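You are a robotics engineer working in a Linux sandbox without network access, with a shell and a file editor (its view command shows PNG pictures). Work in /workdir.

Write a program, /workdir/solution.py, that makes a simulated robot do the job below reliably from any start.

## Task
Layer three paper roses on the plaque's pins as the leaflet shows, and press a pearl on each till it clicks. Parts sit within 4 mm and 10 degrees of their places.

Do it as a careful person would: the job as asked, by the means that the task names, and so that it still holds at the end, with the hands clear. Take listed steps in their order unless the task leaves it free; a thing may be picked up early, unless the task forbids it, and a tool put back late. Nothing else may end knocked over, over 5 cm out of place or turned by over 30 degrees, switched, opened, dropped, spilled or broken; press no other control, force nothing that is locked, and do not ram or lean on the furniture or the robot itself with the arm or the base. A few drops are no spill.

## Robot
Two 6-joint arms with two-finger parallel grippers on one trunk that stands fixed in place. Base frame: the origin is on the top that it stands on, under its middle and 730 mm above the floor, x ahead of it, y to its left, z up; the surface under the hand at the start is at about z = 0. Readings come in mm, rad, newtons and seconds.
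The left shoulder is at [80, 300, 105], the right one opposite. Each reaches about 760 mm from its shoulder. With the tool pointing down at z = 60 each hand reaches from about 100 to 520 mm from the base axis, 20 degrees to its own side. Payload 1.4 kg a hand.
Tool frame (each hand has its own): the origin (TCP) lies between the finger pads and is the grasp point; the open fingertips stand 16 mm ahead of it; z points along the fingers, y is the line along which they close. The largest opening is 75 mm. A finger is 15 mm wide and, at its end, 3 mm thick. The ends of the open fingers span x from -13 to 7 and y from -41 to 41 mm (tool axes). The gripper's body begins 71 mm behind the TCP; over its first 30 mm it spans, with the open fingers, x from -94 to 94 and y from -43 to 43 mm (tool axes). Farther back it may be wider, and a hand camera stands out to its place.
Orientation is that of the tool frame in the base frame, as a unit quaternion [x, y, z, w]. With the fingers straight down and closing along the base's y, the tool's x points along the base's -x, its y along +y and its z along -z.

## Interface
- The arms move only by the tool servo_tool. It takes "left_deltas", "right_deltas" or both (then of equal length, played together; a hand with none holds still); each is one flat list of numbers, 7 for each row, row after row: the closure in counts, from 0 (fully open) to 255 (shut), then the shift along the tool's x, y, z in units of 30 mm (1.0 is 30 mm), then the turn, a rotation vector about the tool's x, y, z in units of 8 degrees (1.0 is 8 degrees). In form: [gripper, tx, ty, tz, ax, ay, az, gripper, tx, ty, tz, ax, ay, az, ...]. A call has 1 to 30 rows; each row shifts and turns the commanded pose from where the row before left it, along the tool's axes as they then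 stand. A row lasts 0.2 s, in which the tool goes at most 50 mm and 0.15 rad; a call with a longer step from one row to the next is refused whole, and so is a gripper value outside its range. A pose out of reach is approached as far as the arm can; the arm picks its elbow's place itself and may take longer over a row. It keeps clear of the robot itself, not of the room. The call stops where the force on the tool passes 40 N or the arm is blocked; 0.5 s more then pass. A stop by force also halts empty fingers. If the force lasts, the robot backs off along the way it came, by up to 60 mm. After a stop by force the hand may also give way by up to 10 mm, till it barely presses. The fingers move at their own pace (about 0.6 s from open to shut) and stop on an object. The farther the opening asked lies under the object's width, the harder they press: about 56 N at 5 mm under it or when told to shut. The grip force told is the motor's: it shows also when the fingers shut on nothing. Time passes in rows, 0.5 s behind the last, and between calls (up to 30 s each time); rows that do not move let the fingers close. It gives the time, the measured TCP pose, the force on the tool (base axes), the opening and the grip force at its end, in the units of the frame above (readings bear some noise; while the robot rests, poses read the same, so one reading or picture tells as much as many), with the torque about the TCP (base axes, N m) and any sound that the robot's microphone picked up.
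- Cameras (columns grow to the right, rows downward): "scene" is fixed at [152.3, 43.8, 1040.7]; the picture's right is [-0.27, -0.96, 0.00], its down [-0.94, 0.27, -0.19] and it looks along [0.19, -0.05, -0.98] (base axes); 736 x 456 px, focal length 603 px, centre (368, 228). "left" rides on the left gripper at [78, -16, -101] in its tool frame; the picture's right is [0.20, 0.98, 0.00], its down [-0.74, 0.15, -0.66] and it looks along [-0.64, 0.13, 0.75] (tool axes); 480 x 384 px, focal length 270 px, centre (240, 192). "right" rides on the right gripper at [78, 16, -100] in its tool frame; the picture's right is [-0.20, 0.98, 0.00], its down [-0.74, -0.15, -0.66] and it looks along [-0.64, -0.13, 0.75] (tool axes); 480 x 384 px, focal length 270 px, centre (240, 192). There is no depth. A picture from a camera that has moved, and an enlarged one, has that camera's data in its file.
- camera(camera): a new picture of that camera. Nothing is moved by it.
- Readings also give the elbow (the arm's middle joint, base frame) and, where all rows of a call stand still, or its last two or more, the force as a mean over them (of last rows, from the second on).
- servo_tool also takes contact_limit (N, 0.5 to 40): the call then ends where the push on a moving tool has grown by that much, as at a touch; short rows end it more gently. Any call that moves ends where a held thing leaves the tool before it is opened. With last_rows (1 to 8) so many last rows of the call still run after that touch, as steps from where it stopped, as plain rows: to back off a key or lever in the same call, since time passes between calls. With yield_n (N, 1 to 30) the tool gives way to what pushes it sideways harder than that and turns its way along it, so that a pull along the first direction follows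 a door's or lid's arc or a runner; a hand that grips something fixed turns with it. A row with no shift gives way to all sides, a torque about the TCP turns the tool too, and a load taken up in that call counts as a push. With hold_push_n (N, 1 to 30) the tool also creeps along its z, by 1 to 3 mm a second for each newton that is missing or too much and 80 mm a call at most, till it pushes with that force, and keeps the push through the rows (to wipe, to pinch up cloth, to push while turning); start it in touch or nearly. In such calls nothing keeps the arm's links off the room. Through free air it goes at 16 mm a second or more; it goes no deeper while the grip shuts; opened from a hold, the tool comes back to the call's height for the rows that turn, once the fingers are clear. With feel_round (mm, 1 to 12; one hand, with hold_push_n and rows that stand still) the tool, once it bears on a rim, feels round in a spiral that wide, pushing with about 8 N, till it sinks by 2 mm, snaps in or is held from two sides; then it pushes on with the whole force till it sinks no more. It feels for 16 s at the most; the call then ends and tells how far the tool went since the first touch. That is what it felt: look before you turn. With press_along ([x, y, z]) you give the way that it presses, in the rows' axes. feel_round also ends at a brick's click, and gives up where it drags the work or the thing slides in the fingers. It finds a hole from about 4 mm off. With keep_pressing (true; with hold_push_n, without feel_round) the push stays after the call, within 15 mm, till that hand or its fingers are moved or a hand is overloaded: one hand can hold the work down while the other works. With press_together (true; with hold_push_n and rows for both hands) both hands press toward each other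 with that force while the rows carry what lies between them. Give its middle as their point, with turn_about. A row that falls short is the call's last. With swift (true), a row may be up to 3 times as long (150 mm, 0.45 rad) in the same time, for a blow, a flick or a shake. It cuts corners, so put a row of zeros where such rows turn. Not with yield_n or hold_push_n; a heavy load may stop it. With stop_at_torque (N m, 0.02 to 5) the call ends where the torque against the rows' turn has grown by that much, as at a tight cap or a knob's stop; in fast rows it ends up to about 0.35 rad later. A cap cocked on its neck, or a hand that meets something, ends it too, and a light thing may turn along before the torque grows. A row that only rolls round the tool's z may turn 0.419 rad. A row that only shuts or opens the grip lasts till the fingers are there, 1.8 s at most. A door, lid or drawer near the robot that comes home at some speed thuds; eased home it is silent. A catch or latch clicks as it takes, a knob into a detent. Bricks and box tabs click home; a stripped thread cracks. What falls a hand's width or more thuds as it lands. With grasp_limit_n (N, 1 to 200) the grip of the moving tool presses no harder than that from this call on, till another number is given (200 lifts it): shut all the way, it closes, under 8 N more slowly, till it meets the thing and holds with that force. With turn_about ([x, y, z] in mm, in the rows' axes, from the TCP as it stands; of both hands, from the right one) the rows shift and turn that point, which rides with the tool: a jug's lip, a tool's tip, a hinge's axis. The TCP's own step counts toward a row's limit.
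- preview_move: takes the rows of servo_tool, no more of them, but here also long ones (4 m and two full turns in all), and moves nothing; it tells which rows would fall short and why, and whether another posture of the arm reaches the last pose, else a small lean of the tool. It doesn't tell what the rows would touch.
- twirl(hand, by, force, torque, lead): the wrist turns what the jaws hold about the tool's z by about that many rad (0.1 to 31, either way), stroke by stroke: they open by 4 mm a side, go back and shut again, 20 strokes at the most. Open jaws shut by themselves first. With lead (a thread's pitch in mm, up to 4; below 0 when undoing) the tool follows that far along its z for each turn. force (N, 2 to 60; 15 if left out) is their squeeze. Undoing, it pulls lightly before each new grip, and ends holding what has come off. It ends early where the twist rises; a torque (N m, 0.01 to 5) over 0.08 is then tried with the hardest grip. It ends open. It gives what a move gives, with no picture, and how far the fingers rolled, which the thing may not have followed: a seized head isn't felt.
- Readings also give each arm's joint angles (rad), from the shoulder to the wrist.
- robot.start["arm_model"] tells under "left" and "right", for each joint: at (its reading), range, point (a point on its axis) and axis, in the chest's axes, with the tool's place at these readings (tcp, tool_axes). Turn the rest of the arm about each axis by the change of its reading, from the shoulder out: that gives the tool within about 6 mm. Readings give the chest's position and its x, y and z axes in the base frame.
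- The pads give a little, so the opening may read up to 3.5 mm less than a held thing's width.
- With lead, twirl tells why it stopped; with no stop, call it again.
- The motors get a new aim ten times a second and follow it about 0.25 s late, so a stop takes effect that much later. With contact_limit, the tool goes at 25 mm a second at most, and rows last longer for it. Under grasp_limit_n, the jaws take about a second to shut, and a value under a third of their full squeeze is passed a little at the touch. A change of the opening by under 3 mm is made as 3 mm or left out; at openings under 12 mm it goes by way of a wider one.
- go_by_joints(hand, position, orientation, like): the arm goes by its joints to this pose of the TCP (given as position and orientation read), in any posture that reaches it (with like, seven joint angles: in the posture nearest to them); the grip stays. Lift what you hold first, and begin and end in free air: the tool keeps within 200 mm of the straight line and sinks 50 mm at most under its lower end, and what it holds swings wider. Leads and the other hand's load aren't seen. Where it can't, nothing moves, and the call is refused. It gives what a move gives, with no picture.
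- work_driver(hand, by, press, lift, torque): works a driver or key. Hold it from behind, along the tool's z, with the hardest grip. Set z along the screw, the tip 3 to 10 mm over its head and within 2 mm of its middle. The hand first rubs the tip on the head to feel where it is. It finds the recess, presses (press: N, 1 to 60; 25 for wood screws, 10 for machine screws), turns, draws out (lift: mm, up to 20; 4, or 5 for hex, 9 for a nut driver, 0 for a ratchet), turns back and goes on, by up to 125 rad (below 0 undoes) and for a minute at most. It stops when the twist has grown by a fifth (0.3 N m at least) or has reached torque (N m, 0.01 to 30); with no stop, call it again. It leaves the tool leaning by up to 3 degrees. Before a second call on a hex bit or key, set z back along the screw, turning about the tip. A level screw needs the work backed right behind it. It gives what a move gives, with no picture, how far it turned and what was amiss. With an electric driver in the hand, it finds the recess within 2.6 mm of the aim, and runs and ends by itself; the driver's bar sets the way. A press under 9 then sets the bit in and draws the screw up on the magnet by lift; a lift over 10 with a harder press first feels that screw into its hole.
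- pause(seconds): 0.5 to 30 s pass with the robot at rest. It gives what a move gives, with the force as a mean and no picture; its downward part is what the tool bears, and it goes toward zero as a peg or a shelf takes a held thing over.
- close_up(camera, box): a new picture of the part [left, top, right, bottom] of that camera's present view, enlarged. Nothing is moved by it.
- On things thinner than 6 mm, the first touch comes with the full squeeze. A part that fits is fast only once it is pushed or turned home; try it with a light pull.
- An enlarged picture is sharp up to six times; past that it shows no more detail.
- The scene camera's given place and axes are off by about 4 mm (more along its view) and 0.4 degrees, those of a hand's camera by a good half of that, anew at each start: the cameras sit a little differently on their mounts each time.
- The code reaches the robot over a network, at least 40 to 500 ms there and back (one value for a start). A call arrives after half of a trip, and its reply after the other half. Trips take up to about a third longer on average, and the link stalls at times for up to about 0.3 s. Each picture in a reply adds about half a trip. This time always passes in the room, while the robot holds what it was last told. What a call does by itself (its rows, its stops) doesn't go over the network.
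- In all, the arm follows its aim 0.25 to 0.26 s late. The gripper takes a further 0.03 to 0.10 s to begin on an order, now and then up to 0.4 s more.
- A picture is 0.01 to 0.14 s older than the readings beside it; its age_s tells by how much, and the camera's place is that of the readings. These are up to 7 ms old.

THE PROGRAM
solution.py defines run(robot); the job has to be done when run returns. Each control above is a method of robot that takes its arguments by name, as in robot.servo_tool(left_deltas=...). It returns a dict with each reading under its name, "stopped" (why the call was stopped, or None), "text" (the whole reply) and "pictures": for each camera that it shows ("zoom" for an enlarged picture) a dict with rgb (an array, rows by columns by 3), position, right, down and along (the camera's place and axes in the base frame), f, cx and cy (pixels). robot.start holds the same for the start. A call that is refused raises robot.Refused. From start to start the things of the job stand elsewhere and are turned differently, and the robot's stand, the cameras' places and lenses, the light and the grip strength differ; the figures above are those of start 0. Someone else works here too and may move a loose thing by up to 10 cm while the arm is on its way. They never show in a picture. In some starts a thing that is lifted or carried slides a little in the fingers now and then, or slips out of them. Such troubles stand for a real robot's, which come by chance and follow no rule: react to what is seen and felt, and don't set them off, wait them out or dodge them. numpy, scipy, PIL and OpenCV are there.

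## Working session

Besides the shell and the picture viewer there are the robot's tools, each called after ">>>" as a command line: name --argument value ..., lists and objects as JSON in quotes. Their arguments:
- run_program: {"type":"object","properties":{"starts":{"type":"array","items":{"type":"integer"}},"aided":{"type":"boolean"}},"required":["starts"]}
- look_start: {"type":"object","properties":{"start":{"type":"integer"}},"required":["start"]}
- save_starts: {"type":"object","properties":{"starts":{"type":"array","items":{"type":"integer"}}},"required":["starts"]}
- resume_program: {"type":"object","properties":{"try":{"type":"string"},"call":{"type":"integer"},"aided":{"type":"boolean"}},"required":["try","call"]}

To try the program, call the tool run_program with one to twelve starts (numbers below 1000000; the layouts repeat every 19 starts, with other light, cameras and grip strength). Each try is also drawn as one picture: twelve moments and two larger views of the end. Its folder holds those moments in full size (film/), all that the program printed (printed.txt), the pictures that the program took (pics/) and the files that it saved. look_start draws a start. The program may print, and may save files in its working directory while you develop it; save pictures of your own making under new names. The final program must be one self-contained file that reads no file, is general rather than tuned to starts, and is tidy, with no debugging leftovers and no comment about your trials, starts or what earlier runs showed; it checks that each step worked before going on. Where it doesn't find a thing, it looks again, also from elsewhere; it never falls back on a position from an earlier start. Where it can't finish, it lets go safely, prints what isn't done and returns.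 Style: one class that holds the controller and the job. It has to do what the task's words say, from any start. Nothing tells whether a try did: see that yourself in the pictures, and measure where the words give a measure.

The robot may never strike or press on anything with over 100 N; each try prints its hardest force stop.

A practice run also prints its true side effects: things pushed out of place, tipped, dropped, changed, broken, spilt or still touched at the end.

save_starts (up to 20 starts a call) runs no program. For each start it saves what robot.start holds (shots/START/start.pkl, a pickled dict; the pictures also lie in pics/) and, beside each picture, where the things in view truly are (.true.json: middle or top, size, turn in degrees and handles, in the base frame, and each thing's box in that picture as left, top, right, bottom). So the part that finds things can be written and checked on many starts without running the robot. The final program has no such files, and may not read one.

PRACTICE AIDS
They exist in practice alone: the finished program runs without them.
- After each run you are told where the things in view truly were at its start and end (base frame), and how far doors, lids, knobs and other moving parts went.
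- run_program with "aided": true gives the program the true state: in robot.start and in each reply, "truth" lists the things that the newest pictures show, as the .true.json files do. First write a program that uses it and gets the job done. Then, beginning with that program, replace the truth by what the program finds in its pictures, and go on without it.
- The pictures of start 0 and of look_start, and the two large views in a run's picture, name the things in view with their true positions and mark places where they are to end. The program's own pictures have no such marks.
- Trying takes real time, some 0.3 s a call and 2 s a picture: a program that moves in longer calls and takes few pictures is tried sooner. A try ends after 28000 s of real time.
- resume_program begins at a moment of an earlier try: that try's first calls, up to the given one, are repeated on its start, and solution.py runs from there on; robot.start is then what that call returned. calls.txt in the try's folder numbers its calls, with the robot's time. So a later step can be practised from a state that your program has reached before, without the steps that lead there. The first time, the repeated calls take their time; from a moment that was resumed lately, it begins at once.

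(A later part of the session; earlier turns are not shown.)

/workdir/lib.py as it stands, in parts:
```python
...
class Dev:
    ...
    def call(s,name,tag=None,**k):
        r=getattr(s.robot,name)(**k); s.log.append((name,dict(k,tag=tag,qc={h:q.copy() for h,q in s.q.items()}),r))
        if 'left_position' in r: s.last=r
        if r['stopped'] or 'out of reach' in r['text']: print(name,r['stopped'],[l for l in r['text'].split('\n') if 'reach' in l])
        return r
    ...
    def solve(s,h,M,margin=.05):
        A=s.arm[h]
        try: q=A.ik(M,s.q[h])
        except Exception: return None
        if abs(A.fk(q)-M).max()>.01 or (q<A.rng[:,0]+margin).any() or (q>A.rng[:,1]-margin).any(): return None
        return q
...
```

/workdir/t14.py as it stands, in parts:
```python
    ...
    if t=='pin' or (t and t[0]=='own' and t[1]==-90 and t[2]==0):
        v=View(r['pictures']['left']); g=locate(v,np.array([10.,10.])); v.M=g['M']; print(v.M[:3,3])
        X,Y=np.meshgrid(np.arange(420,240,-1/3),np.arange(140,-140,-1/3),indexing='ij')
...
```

View /workdir/tmp/a.png

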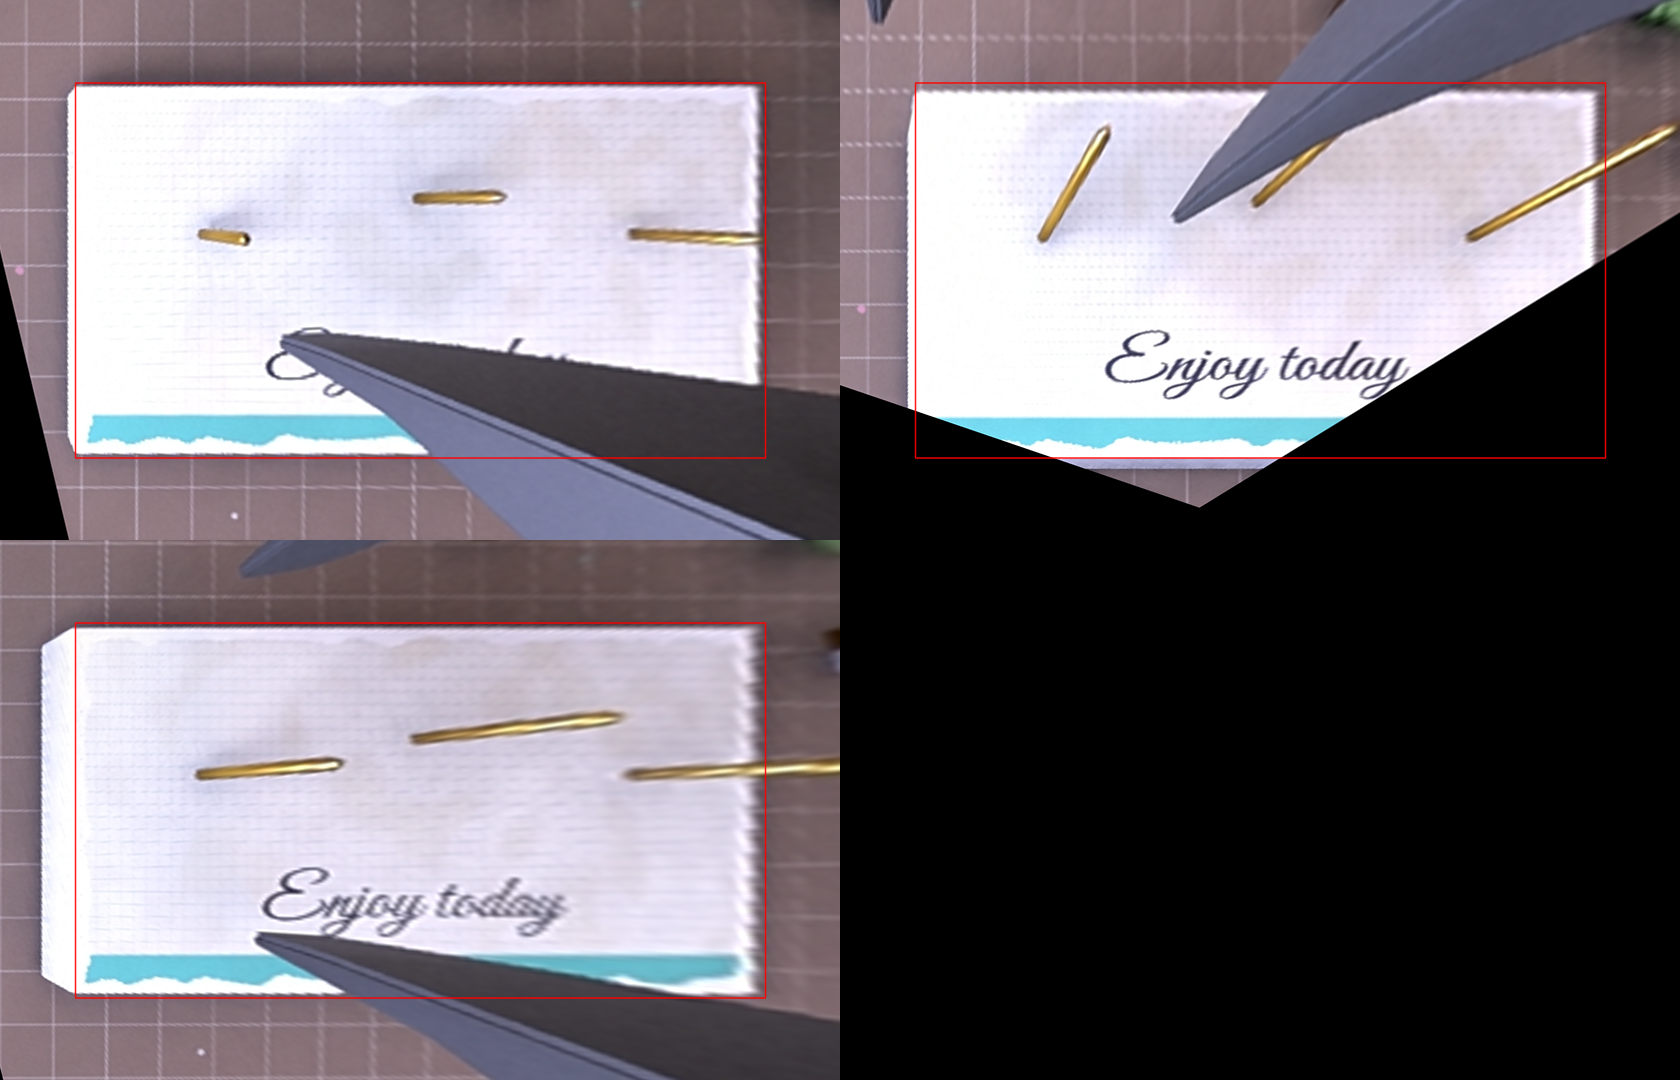

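```bash
mkdir -p /workdir/src; cd /workdir/src; cat > a_head.py <<'E'
"""Layer three paper roses on the plaque's pins and press a pearl on each.

The hand cameras find their true place from the grid of the mat, which corrects the soft arms.
Lengths are in mm and angles in rad, in a frame that is tied to the mat's grid.
"""
from types import SimpleNamespace as Record

import cv2
import numpy as np
from scipy import ndimage
from scipy.spatial.transform import Rotation

SIDES = ("left", "right")
UP = np.array([0.0, 0.0, 1.0])

# The mat, the plaque and its pins (in the plaque's frame, from left to right).
MAT_TOP, GRID = 9.0, 20.0
MAT_HALF = np.array([160.0, 380.0])
PLAQUE_TOP, PIN_TOP = 23.0, 53.0
PLAQUE_HALF = np.array([62.5, 115.0])
PINS = np.array([[12.0, 72.0], [24.0, 0.0], [12.0, -72.0]])

# The gripper, in its tool frame: straight pieces of one finger's outline, with sample counts.
TIP = 16.0
FINGER_OUTLINE = (((-7.0, -0.1, 14.3), (-46.7, 2.1, -29.8), 14), ((5.7, 2.5, 16.4), (6.0, 7.0, -8.1), 10),
                  ((6.2, 8.8, -15.2), (6.3, 19.8, -41.6), 12), ((6.7, 2.1, 13.9), (4.1, 2.6, 17.8), 4),
                  ((4.8, 0.3, 16.0), (-2.4, 0.2, 15.8), 5))
FULL_OPENING = 75.0

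# How far a joint trails its aim through friction, before anything is learnt.
FRICTION = np.array([0.006, 0.025, 0.019, 0.015, 0.013, 0.016])
# Spread of the arm's errors: joint zeros, sag, play, base place, camera mount, local remainder.
ERROR_SPREAD = np.r_[[0.012, 0.012, 0.025, 0.04, 0.03, 0.05], [1e-6, 0.01, 0.03, 0.05, 0.02, 1e-6], [0.002] * 6,
                     [40.0, 40.0, 2.0], [0.7] * 3, [0.003] * 3, [0.7] * 3, [0.003] * 3]


def frame(rotation=None, position=(0.0, 0.0, 0.0)):
    pose = np.eye(4)
    if rotation is not None:
        pose[:3, :3] = rotation
    pose[:3, 3] = position
    return pose


def turn(vector):
    return cv2.Rodrigues(np.asarray(vector, float))[0]


def turn_vector(rotation):
    return Rotation.from_matrix(rotation).as_rotvec()


def inverse(pose):
    return frame(pose[:3, :3].T, -pose[:3, :3].T @ pose[:3, 3])


def carry(pose, points):
    return np.asarray(points, float) @ pose[:3, :3].T + pose[:3, 3]


def difference(pose, other):
    """The shift and the turn, in outer axes, that lead from other to pose."""
    return np.r_[pose[:3, 3] - other[:3, 3], turn_vector(pose[:3, :3] @ other[:3, :3].T)]


def nudged(pose, step):
    return frame(turn(step[3:6]) @ pose[:3, :3], pose[:3, 3] + step[:3])


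def unit(vectors):
    return vectors / np.linalg.norm(vectors, axis=-1, keepdims=True)


def square_up(matrix):
    left, _, right = np.linalg.svd(np.asarray(matrix, float))
    return left @ right


def attitude(heading, lean):
    """Tool orientation with the camera behind the fingers, which lean from straight down toward the heading."""
    return turn([0, 0, heading]) @ turn([0, -lean, 0]) @ np.diag([-1.0, 1.0, -1.0])


def circle(radius, count=48):
    angle = np.arange(count) * 2 * np.pi / count
    return radius * np.c_[np.cos(angle), np.sin(angle), np.zeros(count)]


def project(view, points, pose=None):
    local = carry(inverse(view.pose if pose is None else pose), points)
    return local[..., :2] / np.maximum(local[..., 2:], 1.0) * view.focal + view.centre


def rays(view, pixels, pose=None):
    flat = (np.asarray(pixels, float) - view.centre) / view.focal
    return np.concatenate([flat, np.ones(flat.shape[:-1] + (1,))], -1) @ (view.pose if pose is None else pose)[:3, :3].T


def on_level(view, pixels, height):
    ray = rays(view, pixels)
    return view.pose[:3, 3] + ray * (height - view.pose[2, 3]) / np.minimum(ray[..., 2:], -1e-3)


def sample(image, pixels):
    """The image's values at any array of pixel places; zero outside."""
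    flat = np.asarray(pixels, np.float32).reshape(-1, 2)
    padded = np.zeros((-(-len(flat) // 1024) * 1024, 2), np.float32)
    padded[:len(flat)] = flat
    values = cv2.remap(image, padded.reshape(-1, 1024, 2), None, cv2.INTER_LINEAR)
    return values.reshape((-1,) + image.shape[2:])[:len(flat)].reshape(np.shape(pixels)[:-1] + image.shape[2:])


def slopes(view, blur):
    """Gradients of brightness and of two hues, along the columns and along the rows."""
    level = np.log(view.rgb.astype(np.float32) + 10)
    level = np.dstack([level.mean(2), level[..., 0] - level[..., 2], level[..., 0] - level[..., 1]])
    return [ndimage.gaussian_filter(level, (blur, blur, 0), order=order) for order in ((0, 1, 0), (1, 0, 0))]


def edge_strength(gradients, pixels, normals):
    across = sample(gradients[0], pixels) * normals[..., :1] + sample(gradients[1], pixels) * normals[..., 1:]
    return np.linalg.norm(across, axis=-1)


def outline(view, points, tangents, pose=None):
    """Pixels of points on a curve, and the curve's normals there."""
    pixels = project(view, points, pose)
    along = unit(project(view, points + 0.01 * unit(tangents), pose) - pixels + 1e-9)
    return pixels, along[..., ::-1] * [1, -1]


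class Unfinished(Exception):
    pass


E
cat > b_arm.py <<'E'
class RoseJob:
    # ---------------------------------------------------------------- the arms

    def new_hand(self, side):
        start = self.robot.start
        model, real = start["arm_model"][side], [0, 1, 3, 4, 5, 6]
        chest = np.array(start["chest position"])
        hand = Record(side=side, zero=np.array(model["at"])[real], limits=np.array(model["range"])[real],
                      points=np.array(model["point"])[real] + chest, axes=unit(np.array(model["axis"])[real]),
                      rest=frame(square_up(np.transpose(model["tool_axes"])), model["tcp"] + chest),
                      errors=np.zeros(len(ERROR_SPREAD)), doubt=np.diag(ERROR_SPREAD ** 2),
                      friction=np.array([-FRICTION, FRICTION]), play=np.zeros(6), grip=0, load=None)
        hand.errors[12:18] = -0.002
        hand.joints = self.joints_of(hand, start)
        hand.aim = hand.joints.copy()
        hand.opening = start[side + "_opening"]
        hand.mount = inverse(self.chain(hand, hand.joints)[0]) @ self.view_of(start["pictures"][side]).pose
        return hand

    @staticmethod
    def chain(hand, joints):
        """Pose of the tool at these joint angles, and its Jacobian."""
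        rotation, shift = np.eye(3), np.zeros(3)
        points, axes = np.empty((6, 3)), np.empty((6, 3))
        for index, (axis, point, angle) in enumerate(zip(hand.axes, hand.points, joints - hand.zero)):
            points[index], axes[index] = rotation @ point + shift, rotation @ axis
            rotation = rotation @ turn(axis * angle)
            shift = points[index] - rotation @ point
        pose = frame(rotation, shift) @ hand.rest
        return pose, np.vstack([np.cross(axes, pose[:3, 3] - points).T, axes.T])

    def joints_of(self, hand, reply):
        """Joint angles of a reply, sharpened by its finer reading of the tool's place."""
        joints = np.delete(reply[hand.side + "_joint angles"], 2)
        pose, jacobian = self.chain(hand, joints)
        lever = jacobian[:3]
        miss = reply[hand.side + "_position"] - pose[:3, 3]
        return joints + lever.T @ np.linalg.solve(lever @ lever.T + 1e4 * np.eye(3), miss)

    def bending(self, hand, joints):
        """How the joint errors (zeros, sag under weight, play) add to the joint angles."""
        pose, jacobian = self.chain(hand, joints)
        weight = -(jacobian[2] + np.cross(jacobian[3:].T, pose[:3, :3] @ [-40, 0, -130])[:, 2]) / 400
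        return np.hstack([np.eye(6), np.diag(weight), np.diag(hand.play)])

    def tool(self, hand, joints=None):
        """True pose of the tool, as far as the arm's errors are known."""
        joints = hand.joints if joints is None else joints
        pose = self.chain(hand, joints + self.bending(hand, joints) @ hand.errors[:18])[0]
        return nudged(pose, hand.errors[27:] + np.r_[hand.errors[18:21], 0, 0, 0])

    def camera(self, hand):
        """True pose of the hand's camera, and how it depends on the arm's errors."""
        tool = self.tool(hand)
        pose = tool @ nudged(hand.mount, hand.errors[21:27])
        swing = np.eye(6)
        swing[:3, 3:] = np.cross(pose[:3, 3] - tool[:3, 3], np.eye(3))
        joints = swing @ self.chain(hand, hand.joints)[1] @ self.bending(hand, hand.joints)
        return pose, np.hstack([joints, np.eye(6)[:, :3], np.kron(np.eye(2), tool[:3, :3]), swing])

    def learn(self, hand, pose, certainty):
        """Kalman update of the arm's errors from a camera pose with its information matrix."""
        before, doubt = hand.errors.copy(), hand.doubt
        for _ in range(3):
            expected, effect = self.camera(hand)
            gain = doubt @ effect.T @ np.linalg.solve(certainty @ effect @ doubt @ effect.T + np.eye(6), certainty)
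            hand.errors = before + gain @ (difference(pose, expected) + effect @ (hand.errors - before))
        hand.doubt = doubt - gain @ effect @ doubt

    def reach(self, hand, pose, margin=0.06):
        """Joint readings at which the tool truly has this pose; None if it is out of reach."""
        goal = nudged(pose, -hand.errors[27:] - np.r_[hand.errors[18:21], 0, 0, 0])
        outward = goal[:2, 3] - hand.points[0, :2]
        bearing = np.arctan2(outward[1], outward[0])
        roll = (np.arctan2(-goal[0, 1], goal[1, 1]) - bearing + np.pi) % (2 * np.pi) - np.pi
        joints = np.array([-bearing, 0.3, 1.5, 1.0, np.pi / 2, roll])
        for _ in range(14):
            now, jacobian = self.chain(hand, joints)
            step = np.linalg.lstsq(jacobian, difference(goal, now), rcond=None)[0]
            joints = joints + step / max(1.0, abs(step).max() / 0.5)
            if abs(step).max() < 1e-3:
                joints = joints - self.bending(hand, joints - hand.errors[:6]) @ hand.errors[:18]
                inside = (joints > hand.limits[:, 0] + margin) & (joints < hand.limits[:, 1] - margin)
                return joints if inside.all() and joints[2] > 0.35 else None
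        return None

    # ---------------------------------------------------------------- moving

    def note(self, reply):
        """Take over a reply's readings."""
        for hand in self.hands.values():
            joints = self.joints_of(hand, reply)
            moved = np.linalg.norm(joints - hand.joints)
            if moved > 0.003:
                fade = np.r_[np.ones(27), np.full(6, np.exp(-0.05 - moved / 0.4))]
                hand.errors = hand.errors * fade
                hand.doubt = hand.doubt * np.outer(fade, fade) + np.diag(ERROR_SPREAD ** 2 * (1 - fade ** 2))
            hand.joints, hand.opening = joints, reply[hand.side + "_opening"]
        return reply

    def play_aims(self, hand, aims, **options):
        """Send joint aims to the arm, one row or more for each."""
        rows, pose = [], self.chain(hand, hand.aim)[0]
        for aim in aims:
            whole = difference(self.chain(hand, aim)[0], pose)
            count = int(max(np.linalg.norm(whole[:3]) / 44, np.linalg.norm(whole[3:]) / 0.135)) + 1
            for joints in np.linspace(hand.aim, aim, count + 1)[1:]:
                after = self.chain(hand, joints)[0]
                step = inverse(pose) @ after
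                rows.append([hand.grip, *(step[:3, 3] / 30), *(turn_vector(step[:3, :3]) / np.radians(8))])
                pose = after
            hand.aim = np.array(aim)
        for first in range(0, len(rows), 30):
            deltas = np.round(rows[first:first + 30], 7).ravel().tolist()
            reply = self.note(self.robot.servo_tool(**{hand.side + "_deltas": deltas}, **options))
            if reply["stopped"]:
                break
        return reply

    def follow(self, hand, path, rest=1):
        """Lead the joints along a path, aiming ahead of each by its friction."""
        start, aims = hand.joints, []
        place, sense = start.copy(), np.zeros(6)
        for joints in path:
            moving = abs(joints - place) > 0.0008
            sense = np.where(moving, np.sign(joints - place), sense)
            place = np.where(moving, joints, place)
            ahead = hand.friction.mean(0) + sense * np.diff(hand.friction, axis=0)[0] / 2
            aims.append(np.clip(place + ahead, hand.limits[:, 0] + 0.002, hand.limits[:, 1] - 0.002))
        reply = self.play_aims(hand, aims + aims[-1:] * rest)
        if not reply["stopped"]:
            for index in np.flatnonzero(sense):
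                lag, side = hand.aim[index] - hand.joints[index], int(sense[index] > 0)
                hand.friction[side, index] = sense[index] * np.clip(sense[index] * lag, 0.3 * FRICTION[index],
                                                                    2.2 * FRICTION[index])
            went = np.where(abs(hand.joints - start) > 0.003, np.sign(hand.joints - start), hand.play)
            hand.play = np.where(sense != 0, sense, went) if len(path) > 1 else went
        return reply

    def leg(self, hand, start, end, step=30.0):
        """Joint path that takes the tool straight from start to end, easing in and out."""
        first, last = self.chain(hand, start)[0], self.chain(hand, end)[0]
        length = max(np.linalg.norm(last[:3, 3] - first[:3, 3]) / step, abs(end - start).max() / 0.12)
        share = np.linspace(0, 1, int(1.3 * length) + 3)[1:]
        base = hand.points[0, :2]
        nearest = min(np.linalg.norm(first[:2, 3] - base), np.linalg.norm(last[:2, 3] - base), 280)
        path = []
        for part in share - 0.6 * np.sin(2 * np.pi * share) / (2 * np.pi):
            joints = start + part * (end - start)
            goal = first[:3, 3] + part * (last[:3, 3] - first[:3, 3])
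            goal[:2] = base + (goal[:2] - base) * max(1.0, nearest / np.linalg.norm(goal[:2] - base))
            for _ in range(3):
                pose, jacobian = self.chain(hand, joints)
                spread = np.array([[1, 0, 0, 0, 0, 0], [0, 1, 0, -1, 0, 0], [0, 0, 1, -1, 0, 0]], float).T
                if joints[3] > hand.limits[3, 1] - 0.06:
                    spread[3] = 0
                joints = joints + spread @ np.linalg.solve(jacobian[:3] @ spread, goal - pose[:3, 3])
                joints = np.clip(joints, hand.limits[:, 0] + 0.05, hand.limits[:, 1] - 0.05)
            path.append(joints)
        return path[:-1] + [end]

    def go(self, hand, poses, step=30.0):
        """Take the tool straight through these true poses."""
        path = [hand.joints]
        for pose in poses:
            joints = self.reach(hand, pose, 0.03)
            if joints is None:
                raise Unfinished("a pose is out of reach")
            path += self.leg(hand, path[-1], joints, step)
        return self.follow(hand, path[1:])

    def shift(self, hand, point, by):
        """Shift a point that rides with the tool a little, by the shoulder and two wrist joints alone."""
        tool, jacobian = self.tool(hand), self.chain(hand, hand.joints)[1]
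        lever = jacobian[:3] + np.cross(jacobian[3:].T, point - tool[:3, 3]).T
        change = np.zeros(6)
        change[[1, 3, 4]] = np.linalg.solve(lever[:, [1, 3, 4]], by)
        change[abs(change) * np.linalg.norm(lever, axis=0) < [1, 0.7, 1, 0.25, 0.25, 1]] = 0
        return self.follow(hand, [hand.joints + change])

    def set_grip(self, hand, opening, rows=1, **options):
        hand.grip = int(round(np.clip(255 * (1 - opening / FULL_OPENING), 0, 255)))
        return self.play_aims(hand, [hand.aim] * rows, **options)

E
cat > c_see.py <<'E'
    # ---------------------------------------------------------------- the cameras' true places

    @staticmethod
    def view_of(picture):
        pose = frame(square_up(np.transpose([picture["right"], picture["down"], picture["along"]])), picture["position"])
        return Record(rgb=np.asarray(picture["rgb"]), focal=picture["f"], pose=pose,
                      centre=np.array([picture["cx"], picture["cy"]]) - 0.5)

    def look(self, hand):
        """A picture from the hand, with the camera's true pose."""
        view = self.view_of(self.robot.camera(camera=hand.side)["pictures"][hand.side])
        self.locate(hand, view)
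        return view

    def enlarge(self, hand, view, point, radius):
        """An enlarged picture round a point of the view that the hand still has."""
        size = np.array(view.rgb.shape[1::-1], float)
        half = size / size[1] * max(radius * view.focal / np.linalg.norm(point - view.pose[:3, 3]), size[1] / 12)
        middle = np.clip(project(view, point), half, size - half)
        box = np.r_[middle - half, middle + half].round().tolist()
        close = self.view_of(self.robot.close_up(camera=hand.side, box=box)["pictures"]["zoom"])
        close.pose = view.pose
        return close

    @staticmethod
    def finger_outline(opening):
        points, tangents = [], []
        for sign in (-1, 1):
            for first, last, count in FINGER_OUTLINE:
                ends = (np.array([first, last]) + [0, opening / 2, 0]) * [1, sign, 1]
                points.append(np.linspace(ends[0], ends[1], count))
                tangents.append(np.tile(ends[1] - ends[0], (count, 1)))
        return np.vstack(points), np.vstack(tangents)

    def fit_mount(self, hand, views):
        """Find where the camera sits on the gripper from the outline of the open fingers."""
        view, told = views[0], hand.mount
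        gradients = [slopes(each, 1.2) for each in views]
        points, tangents = self.finger_outline(FULL_OPENING)

        def strength(pixels, normals):
            return np.mean([np.minimum(edge_strength(each, pixels, normals), 0.12) for each in gradients], 0)

        shifts = np.mgrid[-7:7.1:0.5, -7:7.1:0.5, -12:12.1:1.0].reshape(3, -1).T @ told[:3, :3].T
        score = strength(project(view, points - shifts[:, None], told), outline(view, points, tangents, told)[1])
        change = np.r_[shifts[np.minimum(score, 0.05).mean(1).argmax()], 0, 0, 0]
        for span in (2.5, 1.5, 1.2, 1.2):
            pixels, normals = outline(view, points, tangents, nudged(told, change))
            offsets = np.linspace(-span, span, 31)
            found = strength(pixels[:, None] + offsets[:, None] * normals[:, None], normals[:, None])
            miss = (found ** 6) @ offsets / ((found ** 6).sum(1) + 1e-15)
            weight = np.minimum(found.max(1) / 0.05, 1) / (1 + (2 * miss / span) ** 2) / 0.4 ** 2
            effect = np.transpose([((project(view, points, nudged(told, change + 1e-4 * each)) - pixels) * normals).sum(1)
                                   for each in np.eye(6)]) / 1e-4
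            prior = np.diag([1 / 4.0 ** 2] * 3 + [1 / 0.003 ** 2] * 3)
            change += np.linalg.solve((effect.T * weight) @ effect + prior, (effect.T * weight) @ miss - prior @ change)
        hand.mount = nudged(told, change)

    @staticmethod
    def grid_pieces(view):
        """Straight pieces of the mat's light lines: their ends, the axis that they cross, and their lengths."""
        rgb = view.rgb.astype(np.float32)
        level = np.log(rgb.mean(2) + 8)
        du, dv, duu, duv, dvv = (ndimage.gaussian_filter(level, 1.1, order=order)
                                 for order in ((0, 1), (1, 0), (0, 2), (1, 1), (2, 0)))
        bend = (duu + dvv) / 2 - np.hypot((duu - dvv) / 2, duv)
        angle = np.arctan2(-2 * duv, dvv - duu) / 2
        normal = np.dstack([np.cos(angle), np.sin(angle)])
        offset = -(du * normal[..., 0] + dv * normal[..., 1]) / np.minimum(bend, -1e-6)
        red, green, blue = np.moveaxis(cv2.GaussianBlur(rgb, (0, 0), 2.0), 2, 0)
        ridge = (bend < -0.006) & (abs(duu + dvv - bend) < -0.45 * bend) & (abs(offset) * abs(normal).max(2) < 0.6)
        ridge &= (red > 0.98 * green) & (red < 1.5 * green) & (blue > 0.8 * green) & (blue < 1.12 * red)
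        ridge[:3] = ridge[-3:] = ridge[:, :3] = ridge[:, -3:] = False
        rows, columns = np.nonzero(ridge)
        pixels = np.c_[columns, rows] + normal[ridge] * offset[ridge][:, None]
        run = abs(on_level(view, pixels + normal[ridge][:, ::-1] * [1, -1], MAT_TOP) - on_level(view, pixels, MAT_TOP))
        pieces = []
        for axis in (0, 1):
            chosen = (run[:, axis] < 0.58 * run[:, 1 - axis]) & (rays(view, pixels)[:, 2] < -0.2)
            mask = np.zeros(ridge.shape, np.uint8)
            mask[rows[chosen], columns[chosen]] = 1
            count, labels = cv2.connectedComponents(mask)
            label, own = labels[rows[chosen], columns[chosen]], pixels[chosen]
            size = np.maximum(np.bincount(label, minlength=count), 1)
            middle = np.transpose([np.bincount(label, each, count) / size for each in own.T])
            u, v = (own - middle[label]).T
            uu, uv, vv = (np.bincount(label, each, count) / size for each in (u * u, u * v, v * v))
            long = (uu + vv) / 2 + np.hypot((uu - vv) / 2, uv)
            slant = np.arctan2(2 * uv, uu - vv) / 2
            half = np.c_[np.cos(slant), np.sin(slant)] * np.sqrt(long)[:, None]
            straight = (size >= 7) & (uu + vv - long < 0.35 ** 2)
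            pieces.append(np.c_[middle - half, middle + half, np.full(count, axis), np.minimum(size, 40)][straight])
        pieces = np.vstack(pieces)
        return pieces[:, :4].reshape(-1, 2, 2), pieces[:, 4].astype(int), pieces[:, 5]

    @staticmethod
    def rough_grid_pose(view, ends, axis, size):
        """Camera pose from the grid alone, but for whole cells sideways."""
        pose = view.pose.copy()
        along = np.eye(3)[1 - axis]
        for tolerance in (0.1, 0.07, 0.05, 0.03, 0.02, 0.015, 0.01, 0.01):
            sight = rays(view, ends, pose)
            plane = unit(np.cross(sight[:, 0], sight[:, 1]))
            miss, effect = (plane * along).sum(1), np.cross(plane, along)
            weight = size ** 2 / (1 + (miss / tolerance) ** 2) ** 2
            pose[:3, :3] = turn(-np.linalg.solve((effect.T * weight) @ effect + np.eye(3),
                                                 (effect.T * weight) @ miss)) @ pose[:3, :3]
        sight = rays(view, ends.mean(1), pose)
        spread = sight[:, :2] / np.maximum(-sight[:, 2:], 0.05)
        weight = size * (abs(miss) < 0.04) / (1 + (spread ** 2).sum(1))
        heights = pose[2, 3] - MAT_TOP + np.arange(-25, 25, 0.5)
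        waves = np.exp(2j * np.pi * heights[:, None] * spread[np.arange(len(axis)), axis] / GRID)
        phases = np.transpose([waves @ (weight * (axis == each)) for each in (0, 1)])
        best = abs(phases).sum(1).argmax()
        place = -np.angle(phases[best]) * GRID / (2 * np.pi)
        pose[:3, 3] = *(place + np.round((pose[:2, 3] - place) / GRID) * GRID), heights[best] + MAT_TOP
        return pose

    @staticmethod
    def fit_grid(view, ends, axis, size, pose, prior):
        """Refine a camera pose on the grid: the pose, its information matrix and the pieces that fit."""
        pixels, axis, size = ends.reshape(-1, 2), np.repeat(axis, 2), np.repeat(size, 2)
        index, expected = np.arange(len(axis)), view.pose
        for tolerance in (6, 4, 3, 2, 1.5, 1, 0.7, 0.5, 0.4, 0.4):
            sight = rays(view, pixels, pose)
            fall = np.minimum(sight[:, 2], -0.05)
            depth = (MAT_TOP - pose[2, 3]) / fall
            slide = np.eye(3)[axis] - np.outer(sight[index, axis] / fall, UP)
            scale = view.focal / depth / np.linalg.norm(slide, axis=1)
            miss = ((pose[axis, 3] + sight[index, axis] * depth + GRID / 2) % GRID - GRID / 2) * scale
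            effect = np.c_[slide, np.cross(sight * depth[:, None], slide)] * scale[:, None]
            weight = size / 20 / (1 + (miss / tolerance) ** 2) ** 2 / max(0.3, tolerance / 2) ** 2
            certainty = (effect.T * weight) @ effect
            pose = nudged(pose, -np.linalg.solve(certainty + prior,
                                                 (effect.T * weight) @ miss + prior @ difference(pose, expected)))
        return pose, certainty, (abs(miss) < 0.7).reshape(-1, 2).all(1)

    def locate(self, hand, view):
        """Give a hand's view its true pose, and learn the arm's errors from it."""
        view.pose, effect = self.camera(hand)
        view.side, view.opening, view.on_grid = hand.side, hand.opening, np.zeros((0, 2))
        ends, axis, size = self.grid_pieces(view)
        if len(axis) >= 8:
            doubt = effect @ hand.doubt @ effect.T
            starts = [view.pose] if np.trace(doubt[:3, :3]) < 3.0 ** 2 else []
            for start in starts + [None]:
                prior = np.linalg.inv(doubt) / (1 if start is not None else 100)
                start = self.rough_grid_pose(view, ends, axis, size) if start is None else start
                pose, certainty, fits = self.fit_grid(view, ends, axis, size, start, prior)
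                if size[fits].sum() > 0.55 * size.sum() and fits.sum() >= (8 if start is view.pose else 30):
                    if start is not view.pose:
                        pose[:2, 3] -= self.whole_cells(difference(pose, view.pose), doubt)
                    self.learn(hand, pose, certainty)
                    view.pose = self.camera(hand)[0]
                    view.on_grid = on_level(view, ends[fits].mean(1), MAT_TOP)[:, :2]
                    break

    @staticmethod
    def whole_cells(miss, doubt):
        """By how many whole cells a grid pose is off, judged by how the arm's errors hang together."""
        likely = doubt[:2, 2:] @ np.linalg.solve(doubt[2:, 2:], miss[2:])
        return np.round((miss[:2] - likely) / GRID) * GRID

    # ---------------------------------------------------------------- the plaque

    def plaque_frame(self, place=None):
        x, y, angle = self.plaque if place is None else place
        return frame(turn([0, 0, angle]), (x, y, 0))

    def pin(self, index):
        return carry(self.plaque_frame(), [*PINS[index], PIN_TOP])

    def plaque_outline(self, view, place):
        """Points, in the plaque's frame, where the view sees its edge against the mat, and outward normals."""
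        eye = carry(inverse(self.plaque_frame(place)), view.pose[:3, 3])
        points, normals = [], []
        for axis in (0, 1):
            for sign in (-1, 1):
                run = np.arange(4 - PLAQUE_HALF[1 - axis], PLAQUE_HALF[1 - axis] - 3, 3.0)
                edge = np.zeros((len(run), 3))
                edge[:, axis], edge[:, 1 - axis] = sign * PLAQUE_HALF[axis], run
                edge[:, 2] = PLAQUE_TOP if sign * eye[axis] < PLAQUE_HALF[axis] else MAT_TOP
                points.append(edge)
                normals.append(np.tile(sign * np.eye(3)[axis], (len(run), 1)))
        return np.vstack(points), np.vstack(normals)

    def track_plaque(self, view):
        """Refine the plaque's place, together with the camera's, on its edges; False if they aren't there."""
        hand = self.hands[view.side]
        effect = self.camera(hand)[1]
        prior = np.zeros((9, 9))
        prior[:6, :6] = np.linalg.inv(effect @ hand.doubt @ effect.T)
        prior[6:, 6:] = np.diag([1 / 3.0 ** 2, 1 / 3.0 ** 2, 1 / 0.03 ** 2])
        points, outward = self.plaque_outline(view, self.plaque)
        level = ndimage.gaussian_filter(view.rgb.min(2).astype(np.float32), 0.7)
        change = np.zeros(9)

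        def pixels_of(change, shift=0.0):
            places = carry(self.plaque_frame(self.plaque + change[6:]), points + shift * outward)
            return project(view, places, nudged(view.pose, change))

        free = self.in_sight(view, pixels_of(change))
        for span in (9.0, 5.0, 2.5, 2.0):
            pixels = pixels_of(change)
            normals = outline(view, carry(self.plaque_frame(), points), np.cross(UP, outward) @ self.plaque_frame()[:3, :3].T)[1]
            normals *= np.sign(((pixels_of(change, 0.5) - pixels) * normals).sum(1))[:, None]
            offsets = np.arange(-span, span + 0.01, 0.25)
            line = pixels[:, None] + offsets[:, None] * normals[:, None]
            inner, outer = sample(level, line - 0.7 * normals[:, None]), sample(level, line + 0.7 * normals[:, None])
            drop = np.maximum(inner - outer, 0)
            best = drop.argmax(1)
            sharp = drop * (abs(offsets - offsets[best][:, None]) <= 1.0)
            miss = sharp ** 3 @ offsets / ((sharp ** 3).sum(1) + 1e-9)
            edge = pixels + miss[:, None] * normals
            found = free & (sample(level, edge - 2 * normals) > 1.45 * sample(level, edge + 2 * normals) + 4)
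            found &= (best > 0) & (best < len(offsets) - 1)
            effect = np.transpose([((pixels_of(change + 1e-4 * each) - pixels) * normals).sum(1) for each in np.eye(9)]) / 1e-4
            step = np.zeros(9)
            for tolerance in (span, span / 2, span / 4):
                weight = found / (1 + ((miss - effect @ step) / tolerance) ** 2) ** 2 / 0.6 ** 2
                step = np.linalg.solve((effect.T * weight) @ effect + prior, (effect.T * weight) @ miss - prior @ change)
            change += step
        fits = found & (abs(miss - effect @ step) < 0.8)
        view.plaque_fit = [int((fits & (outward[:, axis] != 0)).sum()) for axis in (0, 1)], int(free.sum())
        if min(view.plaque_fit[0]) < 4 or fits.sum() < max(15, 0.35 * free.sum()):
            return False
        self.plaque = self.plaque + change[6:]
        self.learn(hand, nudged(view.pose, change), np.diag([1e4] * 3 + [1e8] * 3))
        view.pose = self.camera(hand)[0]
        return True

    def hand_mask(self, view):
        """Where the view shows its own gripper."""
        mask = np.zeros(view.rgb.shape[:2], np.uint8)
        if view.side in self.hands:
            mount = self.hands[view.side].mount
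            finger = np.array([(7, 0, 16), (7, 3, 16), (-6, 0, 16), (-6, 3, 16), (7, 8, -12), (-30, 0, -12), (7, 0, -12)])
            root = np.array([(7, 8, -12), (-30, 0, -12), (7, 0, -12), (8, 28, -55), (-75, 0, -62), (10, -1, -70), (8, 30, -70)])
            shapes = [(shape + [0, view.opening / 2, 0]) * [1, sign, 1] for shape in (finger, root) for sign in (-1, 1)]
            shapes.append(np.array([(x, y, z) for x in (-60, 8) for y in (-60, 60) for z in (-68, -90)]))
            for shape in shapes:
                cv2.fillConvexPoly(mask, cv2.convexHull(project(view, shape, mount).round().astype(np.int32)), 1)
        return cv2.dilate(mask, np.ones((5, 5), np.uint8))

    def in_sight(self, view, pixels):
        free = 1 - self.hand_mask(view)
        free[:4] = free[-4:] = free[:, :4] = free[:, -4:] = 0
        return sample(free.astype(np.float32), pixels) > 0.99

E
cat > ../build.sh <<'E'
cd /workdir; cat src/[a-y]_*.py > core.py
E
cat > y_tmp.py <<'E'
    def __init__(self, robot):
        self.robot = robot
        self.hands = {side: self.new_hand(side) for side in SIDES}
        self.plaque = None
E
sh ../build.sh; cd ..; cat > t15.py <<'E'
from core import *
import pickle,time
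np.set_printoptions(precision=2,suppress=True,linewidth=200)
for run in ('005_start0','005_start5','009_start14'):
    log=pickle.load(open(f'runs/{run}/log.pkl','rb')); J=RoseJob(Record(start=log[0][2])); J.plaque=None
    for h in SIDES:
        H=J.hands[h]; m0=H.mount.copy()
        vs=[J.view_of(r['pictures'][h]) for n,k,r in log if n in('camera','start') and h in r['pictures']][:5]
        t=time.time(); J.fit_mount(H,vs); print(run,h,'mount',H.mount[:3,3],np.degrees(difference(H.mount,m0)[3:]),round(time.time()-t,2))
    E={h:[] for h in SIDES}
    for n,k,r in log[1:]:
        if n=='servo_tool':
            J.note(r)
            for h in SIDES: J.hands[h].play=np.tanh((k['qc'][h]-J.hands[h].joints)/.003)
        if n=='camera':
            h=k['camera']; H=J.hands[h]; v=J.view_of(r['pictures'][h]); p=J.camera(H)[0]; J.locate(H,v)
            d=difference(v.pose,p); E[h].append(np.r_[d[:3],np.degrees(d[3:]),len(v.on_grid)])
    for h in SIDES:
        e=np.array(E[h]); print(h,'first',e[:5,:3].round(1).tolist(),'rms later',np.sqrt((e[5:22,:6]**2).mean(0)),'n',e[:,6].min()); x=J.hands[h].errors; print('   ',np.degrees(x[:18]),x[18:24])
E
python t15.py
```

```text
005_start0 left mount [  79.43  -18.64 -102.9 ] [ 0.19 -0.1  -0.15] 0.83
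005_start0 right mount [  84.68   16.62 -105.15] [ 0.11 -0.14 -0.13] 0.64
left first [[2.6, 0.0, -1.7], [1.0, 0.3, -1.6], [-0.3, 1.4, -0.8], [-0.8, 0.6, -0.7], [0.6, -0.3, -0.4]] rms later [0.66 0.63 1.13 0.3  0.25 0.15] n 115.0
    [ 0.04 -0.96  0.27 -1.5   0.65 -2.21  0.    0.68  0.74  2.55  0.21 -0.   -0.15 -0.04 -0.01 -0.08 -0.15 -0.11] [ 7.01 -2.58 -0.25  0.39 -0.23 -1.13]
right first [[7.0, -2.4, -1.1], [-0.3, -1.3, 1.5], [0.7, -0.9, -0.5], [-0.2, -0.0, 1.9], [0.5, 1.6, -2.1]] rms later [0.53 0.51 0.82 0.26 0.14 0.13] n 157.0
    [-0.55 -0.52  0.85  2.11 -1.34 -4.9   0.    0.7  -0.84  4.    0.54  0.   -0.2  -0.12 -0.01 -0.04 -0.07 -0.06] [-0.03  2.68 -1.5  -0.42  0.15 -0.5 ]
005_start5 left mount [ 76.53 -12.96 -95.5 ] [ 0.06 -0.18 -0.05] 0.78
005_start5 right mount [ 77.91  16.28 -97.93] [-0.02 -0.15 -0.13] 0.62
left first [[-4.2, 7.1, -1.0], [-3.7, 0.2, 0.2], [-0.8, 0.3, 0.2], [-1.1, 1.1, 0.1], [0.4, 0.3, -0.5]] rms later [0.63 0.44 0.69 0.22 0.19 0.17] n 0.0
    [ 0.56 -0.59 -0.36  2.81  1.8   0.32  0.    0.7   0.46  3.35  0.08 -0.   -0.16 -0.1  -0.02 -0.05 -0.12 -0.03] [ 0.88  9.6  -2.93 -0.1  -0.13 -0.53]
right first [[1.8, 9.8, -5.4], [0.4, -0.5, 0.6], [-0.6, -0.2, -1.3], [0.5, -0.1, 1.9], [0.4, 0.1, -2.3]] rms later [0.53 0.56 0.78 0.25 0.22 0.18] n 141.0
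    [-0.39 -0.76  0.25 -1.87 -1.36  0.99  0.    0.81 -0.69  2.66  0.26 -0.   -0.19 -0.09 -0.04 -0.03 -0.14 -0.01] [ 1.06  7.7  -1.08 -0.39  0.38 -0.39]
009_start14 left mount [ 74.65 -16.44 -98.63] [-0.02 -0.09 -0.01] 0.76
009_start14 right mount [  79.55   17.55 -100.49] [-0.08 -0.2   0.02] 0.61
left first [[-9.2, -8.6, -0.5], [0.1, -0.2, 1.1], [0.4, -1.1, 0.4], [0.6, -0.7, -0.4], [-0.1, -0.2, 0.7]] rms later [0.66 0.39 0.37 0.06 0.22 0.1 ] n 135.0
    [-0.05 -0.21 -0.04  2.36 -0.01  2.76  0.    0.2   0.32  1.26  0.16 -0.   -0.21 -0.12 -0.08 -0.08 -0.14 -0.06] [ 0.02 -7.04 -1.49 -0.15  0.17 -0.01]
right first [[8.4, -12.0, -0.5], [-0.1, 1.3, -0.4], [0.5, 1.2, -0.1], [0.4, 0.2, -0.4], [-0.3, -0.1, -0.3]] rms later [0.41 0.18 0.26 0.16 0.06 0.07] n 167.0
    [-0.02 -0.27 -0.67 -1.98  0.44 -2.52  0.    0.36  0.36  0.3   0.3   0.   -0.15 -0.07 -0.11 -0.06 -0.05 -0.03] [-0.85 -7.39 -0.32 -0.13 -0.07 -0.29]
```

```bash
cd /workdir; python - <<'E'
import re
s=open('src/a_head.py').read()
s=s.replace("""ERROR_SPREAD = np.r_[[0.012, 0.012, 0.025, 0.04, 0.03, 0.05], [1e-6, 0.01, 0.03, 0.05, 0.02, 1e-6], [0.002] * 6,
                     [40.0, 40.0, 2.0], [0.7] * 3, [0.003] * 3, [0.7] * 3, [0.003] * 3]""","""ERROR_SPREAD = np.r_[[0.012, 0.015, 0.025, 0.04, 0.03, 0.05], [1e-6, 0.006, 0.015, 0.02, 0.008, 1e-6], [0.0008] * 6,
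                     [40.0, 40.0, 2.5], [0.7] * 3, [0.003] * 3, [0.7] * 3, [0.003] * 3]
ERROR_MEAN = np.r_[[0, -0.01, 0, 0, 0, 0], [0, 0.012, 0, 0.05, 0.005, 0],
                   [-0.003, -0.0015, -0.0005, -0.001, -0.002, -0.001], [0] * 15]""")
open('src/a_head.py','w').write(s)
s=open('src/b_arm.py').read()
s=s.replace("errors=np.zeros(len(ERROR_SPREAD))","errors=ERROR_MEAN.copy()").replace("        hand.errors[12:18] = -0.002\n","")
open('src/b_arm.py','w').write(s)
E
cat > src/d_hole.py <<'E'
    def find_ring(self, view, centre, axis, radius, span):
        """Middle pixel of a circular edge expected within span of centre, and how clear the edge is."""
        basis = Rotation.align_vectors([axis], [UP])[0].as_matrix()
        spokes = circle(radius) @ basis.T
        pixels, normals = outline(view, centre + spokes, np.cross(axis, spokes))
        gradients = slopes(view, 1.3)
        reach = span * view.focal / np.linalg.norm(centre - view.pose[:3, 3])
        best = np.zeros(2)
        for width, step in ((reach, 1.0), (1.5, 0.1)):
            shifts = best + np.mgrid[-width:width + 0.01:step, -width:width + 0.01:step].reshape(2, -1).T
            score = np.sqrt(edge_strength(gradients, pixels + shifts[:, None], normals)).mean(1)
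            if step == 1.0:
                usual = np.median(score)
            best = shifts[score.argmax()]
        return project(view, centre) + best, score.max() / usual

E
sh build.sh
cat > dev.py <<'E'
import sys,pickle,time; sys.path.insert(0,'/workdir')
from core import *
np.set_printoptions(precision=2,suppress=True,linewidth=220)
class Spy:
    def __init__(s,robot): s.r=robot; s.start=robot.start; s.Refused=robot.Refused; s.log=[('start',{},robot.start)]; s.out=open('out.txt','w',buffering=1); s.clock=0; s.tag=None
    def __getattr__(s,n):
        def f(**k):
            r=getattr(s.r,n)(**k); s.log.append((n,dict(k,tag=s.tag),r)); s.clock=r.get('clock',s.clock)
            extra=[l for l in r['text'].split('\n') if not l.startswith(('clock','left','right','chest'))]
            if n not in('camera','close_up') and (r['stopped'] or extra): s.p('   !!',n,r['stopped'],extra)
            return r
        return f
    def p(s,*a): print(f'[{len(s.log)-1:3d} {s.clock:5.0f}]',*[round(float(x),2) if isinstance(x,(float,np.floating)) else x for x in a],file=s.out)
    def save(s): pickle.dump(s.log,open('log.pkl','wb'))
rad=np.radians
def bearing(H,p): return np.arctan2(p[1]-H.points[0,1],p[0]-H.points[0,0])
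def held(R,tip,off=(0,0,TIP)): return frame(R,np.asarray(tip,float)-R@off)
E
cat > solution.py <<'E'
import sys; sys.path.insert(0,'/workdir')
from dev import *
def run(robot):
    S=Spy(robot); J=RoseJob(S); p=S.p
    try: body(S,J,p)
    finally: S.save()
def body(S,J,p):
    H=J.hands['right']; J.fit_mount(H,[J.view_of(S.start['pictures']['right'])])
    v=J.look(H)
    for ps,th,P in ((20,0,(380,-200,110)),(60,20,(340,-120,110)),(-20,15,(400,-200,80)),(35,0,(342,-72,90))):
        J.go(H,[held(attitude(rad(ps),rad(th)),P)]); v=J.look(H); p('at',carry(J.tool(H),[0,0,TIP])-P,len(v.on_grid))
    for sh in ((10,10),(-10,10),(10,-10),(-10,-10)):
        J.plaque=np.array([330.+sh[0],sh[1],0]); ok=J.track_plaque(v); p(sh,ok,v.plaque_fit,J.plaque)
        if ok: break
    O=np.r_[sh,0]
    def fine(pt_tool,target,tol=.4,n=8,look=False):
        for i in range(n):
            if look: v=J.look(H); ok=J.track_plaque(v)
            P=carry(J.tool(H),pt_tool); e=target()-P
            p('  fine',e,(ok,v.plaque_fit,len(v.on_grid),J.plaque) if look else '',np.round(H.friction[:,[1,3,4]]*1000).ravel())
            if np.hypot(*e[:2])<tol and abs(e[2])<1: break
            J.shift(H,P,e)
    for name,P,D,pin,off in (('leaf',(455,-190),58,2,(0,0)),('large',(343,-278),47,2,(1.2,0)),('medium',(269,-215),36,2,(0,2.0)),('small',(377,-220),25,2,(0,0))):
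        P=np.r_[P,9.]+O; R=attitude(bearing(H,P)+rad(10),0); p(name)
        J.set_grip(H,min(75,D+16),grasp_limit_n=4)
        J.go(H,[held(R,P+[0,0,70]),held(R,P+[0,0,25])]); v=J.look(H); z=J.enlarge(H,v,P+[0,0,8],D/2+6)
        u,q=J.find_ring(z,P+[0,0,4.5],UP,2.55,4); P=on_level(z,u,13.5)-[0,0,4.5]; p('hole',P-O,q)
        J.go(H,[held(R,P+[0,0,5])],10); v=J.look(H)
        fine([0,0,TIP],lambda:P+[0,0,4],.8,4)
        r=J.set_grip(H,0,rows=8,grasp_limit_n=4); p('closed',H.opening,r['right_grip_force'])
        v=J.look(H); z=J.enlarge(H,v,P+[0,0,8],D/2+6); u,q=J.find_ring(z,P+[0,0,4.5],UP,2.55,4); X=on_level(z,u,13.5); hole=carry(inverse(J.tool(H)),X); p('hole in tool',hole,q,X-O)
        tgt=lambda h:J.pin(pin)+[*off,4.5+h]
        R2=attitude(bearing(H,J.pin(pin)),0)
        J.go(H,[held(R,P+[0,0,70]),held(R2,tgt(20),hole),held(R2,tgt(6),hole)]); p('opening',H.opening)
        v=J.look(H); X=carry(J.tool(H),hole); z=J.enlarge(H,v,X,D/2+6); u,q=J.find_ring(z,X,UP,2.55,4); p('hole shift px',u-project(z,X),q,z.focal)
        fine(hole,lambda:tgt(2),.35,8,True)
        for k in range(4):
            X=carry(J.tool(H),hole); J.shift(H,X,np.r_[tgt(0)[:2]-X[:2],-3.]); p('  down',carry(J.tool(H),hole)-tgt(0),S.log[-1][2]['right_contact_force'])
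        v=J.look(H); J.track_plaque(v); X=carry(J.tool(H),hole); z=J.enlarge(H,v,X,D/2+6); u,q=J.find_ring(z,X,UP,2.55,4); p('in: ',X-tgt(0),'hole shift px',u-project(z,X),q,J.plaque)
        J.set_grip(H,min(75,D+8),rows=3); v=J.look(H); z=J.enlarge(H,v,J.pin(pin)-[0,0,15],35)
        J.go(H,[held(R2,tgt(30),hole)]); v=J.look(H); J.track_plaque(v); z=J.enlarge(H,v,J.pin(pin)-[0,0,15],35); p('plaque',J.plaque)
E
```

```text
(no output)
```

>>> run_program --starts '[14]'

```text
start 14: the program crashed; ended at 14 s after 10 calls; force stops 0; side effects: none; picture: runs/010_start14/film.png
truly, at the start (base frame, mm): green leaf layer middle [475.0, 285.0, 16.0], turned 126.0 degrees; green leaf layer middle [267.0, -322.0, 16.0], turned 94.0 degrees; green leaf layer middle [455.0, -190.0, 16.0], turned 164.0 degrees; large pink petal layer middle [343.0, -278.0, 16.0], turned 102.0 degrees; large yellow petal layer middle [184.0, 257.0, 7.0], turned 113.0 degrees; large teal petal layer middle [477.0, 174.0, 16.0], turned 2.0 degrees; medium pink petal layer middle [347.0, 172.0, 16.0], turned 71.0 degrees; medium yellow petal layer middle [269.0, -215.0, 16.0], turned -74.0 degrees; medium teal petal layer middle [256.0, 269.0, 16.0], turned -113.0 degrees; small pink petal layer middle [502.0, -4.0, 16.0], turned 31.0 degrees; small yellow petal layer middle [526.0, -99.0, 16.0], turned 123.0 degrees; small teal petal layer middle [377.0, -220.0, 16.0], turned -142.0 degrees; pearl cap middle [551.0, 180.0, 7.0], turned -16.0 degrees; pearl cap middle [501.0, 123.0, 16.0], turned 88.0 degrees; pearl cap middle [519.0, -197.0, 16.0], turned 135.0 degrees; wooden heart middle [499.0, -460.0, 9.0], turned -75.0 degrees
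truly, at the end (base frame, mm): green leaf layer middle [475.0, 285.0, 16.0], turned 126.0 degrees; green leaf layer middle [267.0, -322.0, 16.0], turned 94.0 degrees; green leaf layer middle [455.0, -190.0, 16.0], turned 164.0 degrees; large pink petal layer middle [343.0, -278.0, 16.0], turned 102.0 degrees; large yellow petal layer middle [184.0, 257.0, 7.0], turned 113.0 degrees; large teal petal layer middle [477.0, 174.0, 16.0], turned 2.0 degrees; medium pink petal layer middle [347.0, 172.0, 16.0], turned 71.0 degrees; medium teal petal layer middle [256.0, 269.0, 16.0], turned -113.0 degrees; small pink petal layer middle [502.0, -4.0, 16.0], turned 31.0 degrees; small yellow petal layer middle [526.0, -99.0, 16.0], turned 123.0 degrees; small teal petal layer middle [377.0, -220.0, 16.0], turned -142.0 degrees; pearl cap middle [551.0, 180.0, 7.0], turned -16.0 degrees; pearl cap middle [501.0, 123.0, 16.0], turned 88.0 degrees; pearl cap middle [519.0, -197.0, 16.0], turned 135.0 degrees; wall plaque middle [330.0, 0.0, 31.0], turned -90.0 degrees; brown project board middle [380.0, 0.0, 5.0], turned -90.0 degrees
Traceback (most recent call last):
  File "solution.py", line 5, in run
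    try: body(S,J,p)
         ~~~~^^^^^^^
  File "solution.py", line 26, in body
    J.go(H,[held(R,P+[0,0,70]),held(R,P+[0,0,25])]); v=J.look(H); z=J.enlarge(H,v,P+[0,0,8],D/2+6)
    ~~~~^^^^^^^^^^^^^^^^^^^^^^^^^^^^^^^^^^^^^^^^^^^
  File "/workdir/core.py", line 304, in go
    raise Unfinished("a pose is out of reach")
core.Unfinished: a pose is out of reach
```

```bash
cd /workdir; cat runs/010_start14/out.txt; python - <<'E'
from dev import *
S=pickle.load(open('shots/14/start.pkl','rb')); J=RoseJob(Record(start=S)); H=J.hands['right']
for z in (12,40,60,80,120,160,220):
    o=[]
    for r in (100,150,200,250,300,350,400,450,500,550,600,650):
        ok=[th for th in range(-40,61,2) if J.reach(H,held(attitude(0,rad(th)),(60+r,-300,z)),.06) is not None]
        o.append(f'{r}:{min(ok):3d}' if ok else f'{r}: --')
    print(z,*o)
for r in (300,400,450): print(J.reach(H,held(attitude(0,0),(60+r,-300,12)),0))
E
```

```text
[  3     2] at [ 0.52 -0.85 -1.99] 320
[  5     5] at [ 0.19 -0.09  0.95] 262
[  7    10] at [-1.37  1.78 -0.56] 239
[  9    13] at [ 1.36 -0.91 -0.1 ] 219
[  9    13] (10, 10) True ([53, 4], 155) [340.84  20.    -0.  ]
[  9    13] leaf
12 100:-40 150:-40 200:-38 250:-30 300:-22 350:-16 400: -8 450:  0 500: 10 550: 20 600: 30 650: 42
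40 100:-40 150:-40 200:-32 250:-24 300:-18 350:-12 400: -4 450:  2 500: 12 550: 22 600: 32 650: 42
60 100:-38 150:-32 200:-26 250:-20 300:-14 350: -8 400: -2 450:  4 500: 14 550: 24 600: 34 650: 44
80 100:-24 150:-24 200:-20 250:-16 300:-10 350: -6 400:  0 450:  8 500: 16 550: 26 600: 36 650: 46
120 100:  2 150: -6 200: -8 250: -6 300: -2 350:  2 400:  6 450: 12 500: 20 550: 30 600: 40 650: 50
160 100: 22 150: 10 200:  4 250:  4 300:  6 350:  8 400: 12 450: 18 500: 26 550: 34 600: 44 650: 54
220 100: 40 150: 28 200: 22 250: 18 300: 18 350: 20 400: 22 450: 28 500: 34 550: 42 600: 52 650: 60
[0.   0.34 1.82 0.98 1.57 0.  ]
[0.   0.72 1.23 1.19 1.57 0.  ]
[0.   1.   0.72 1.42 1.57 0.  ]
```

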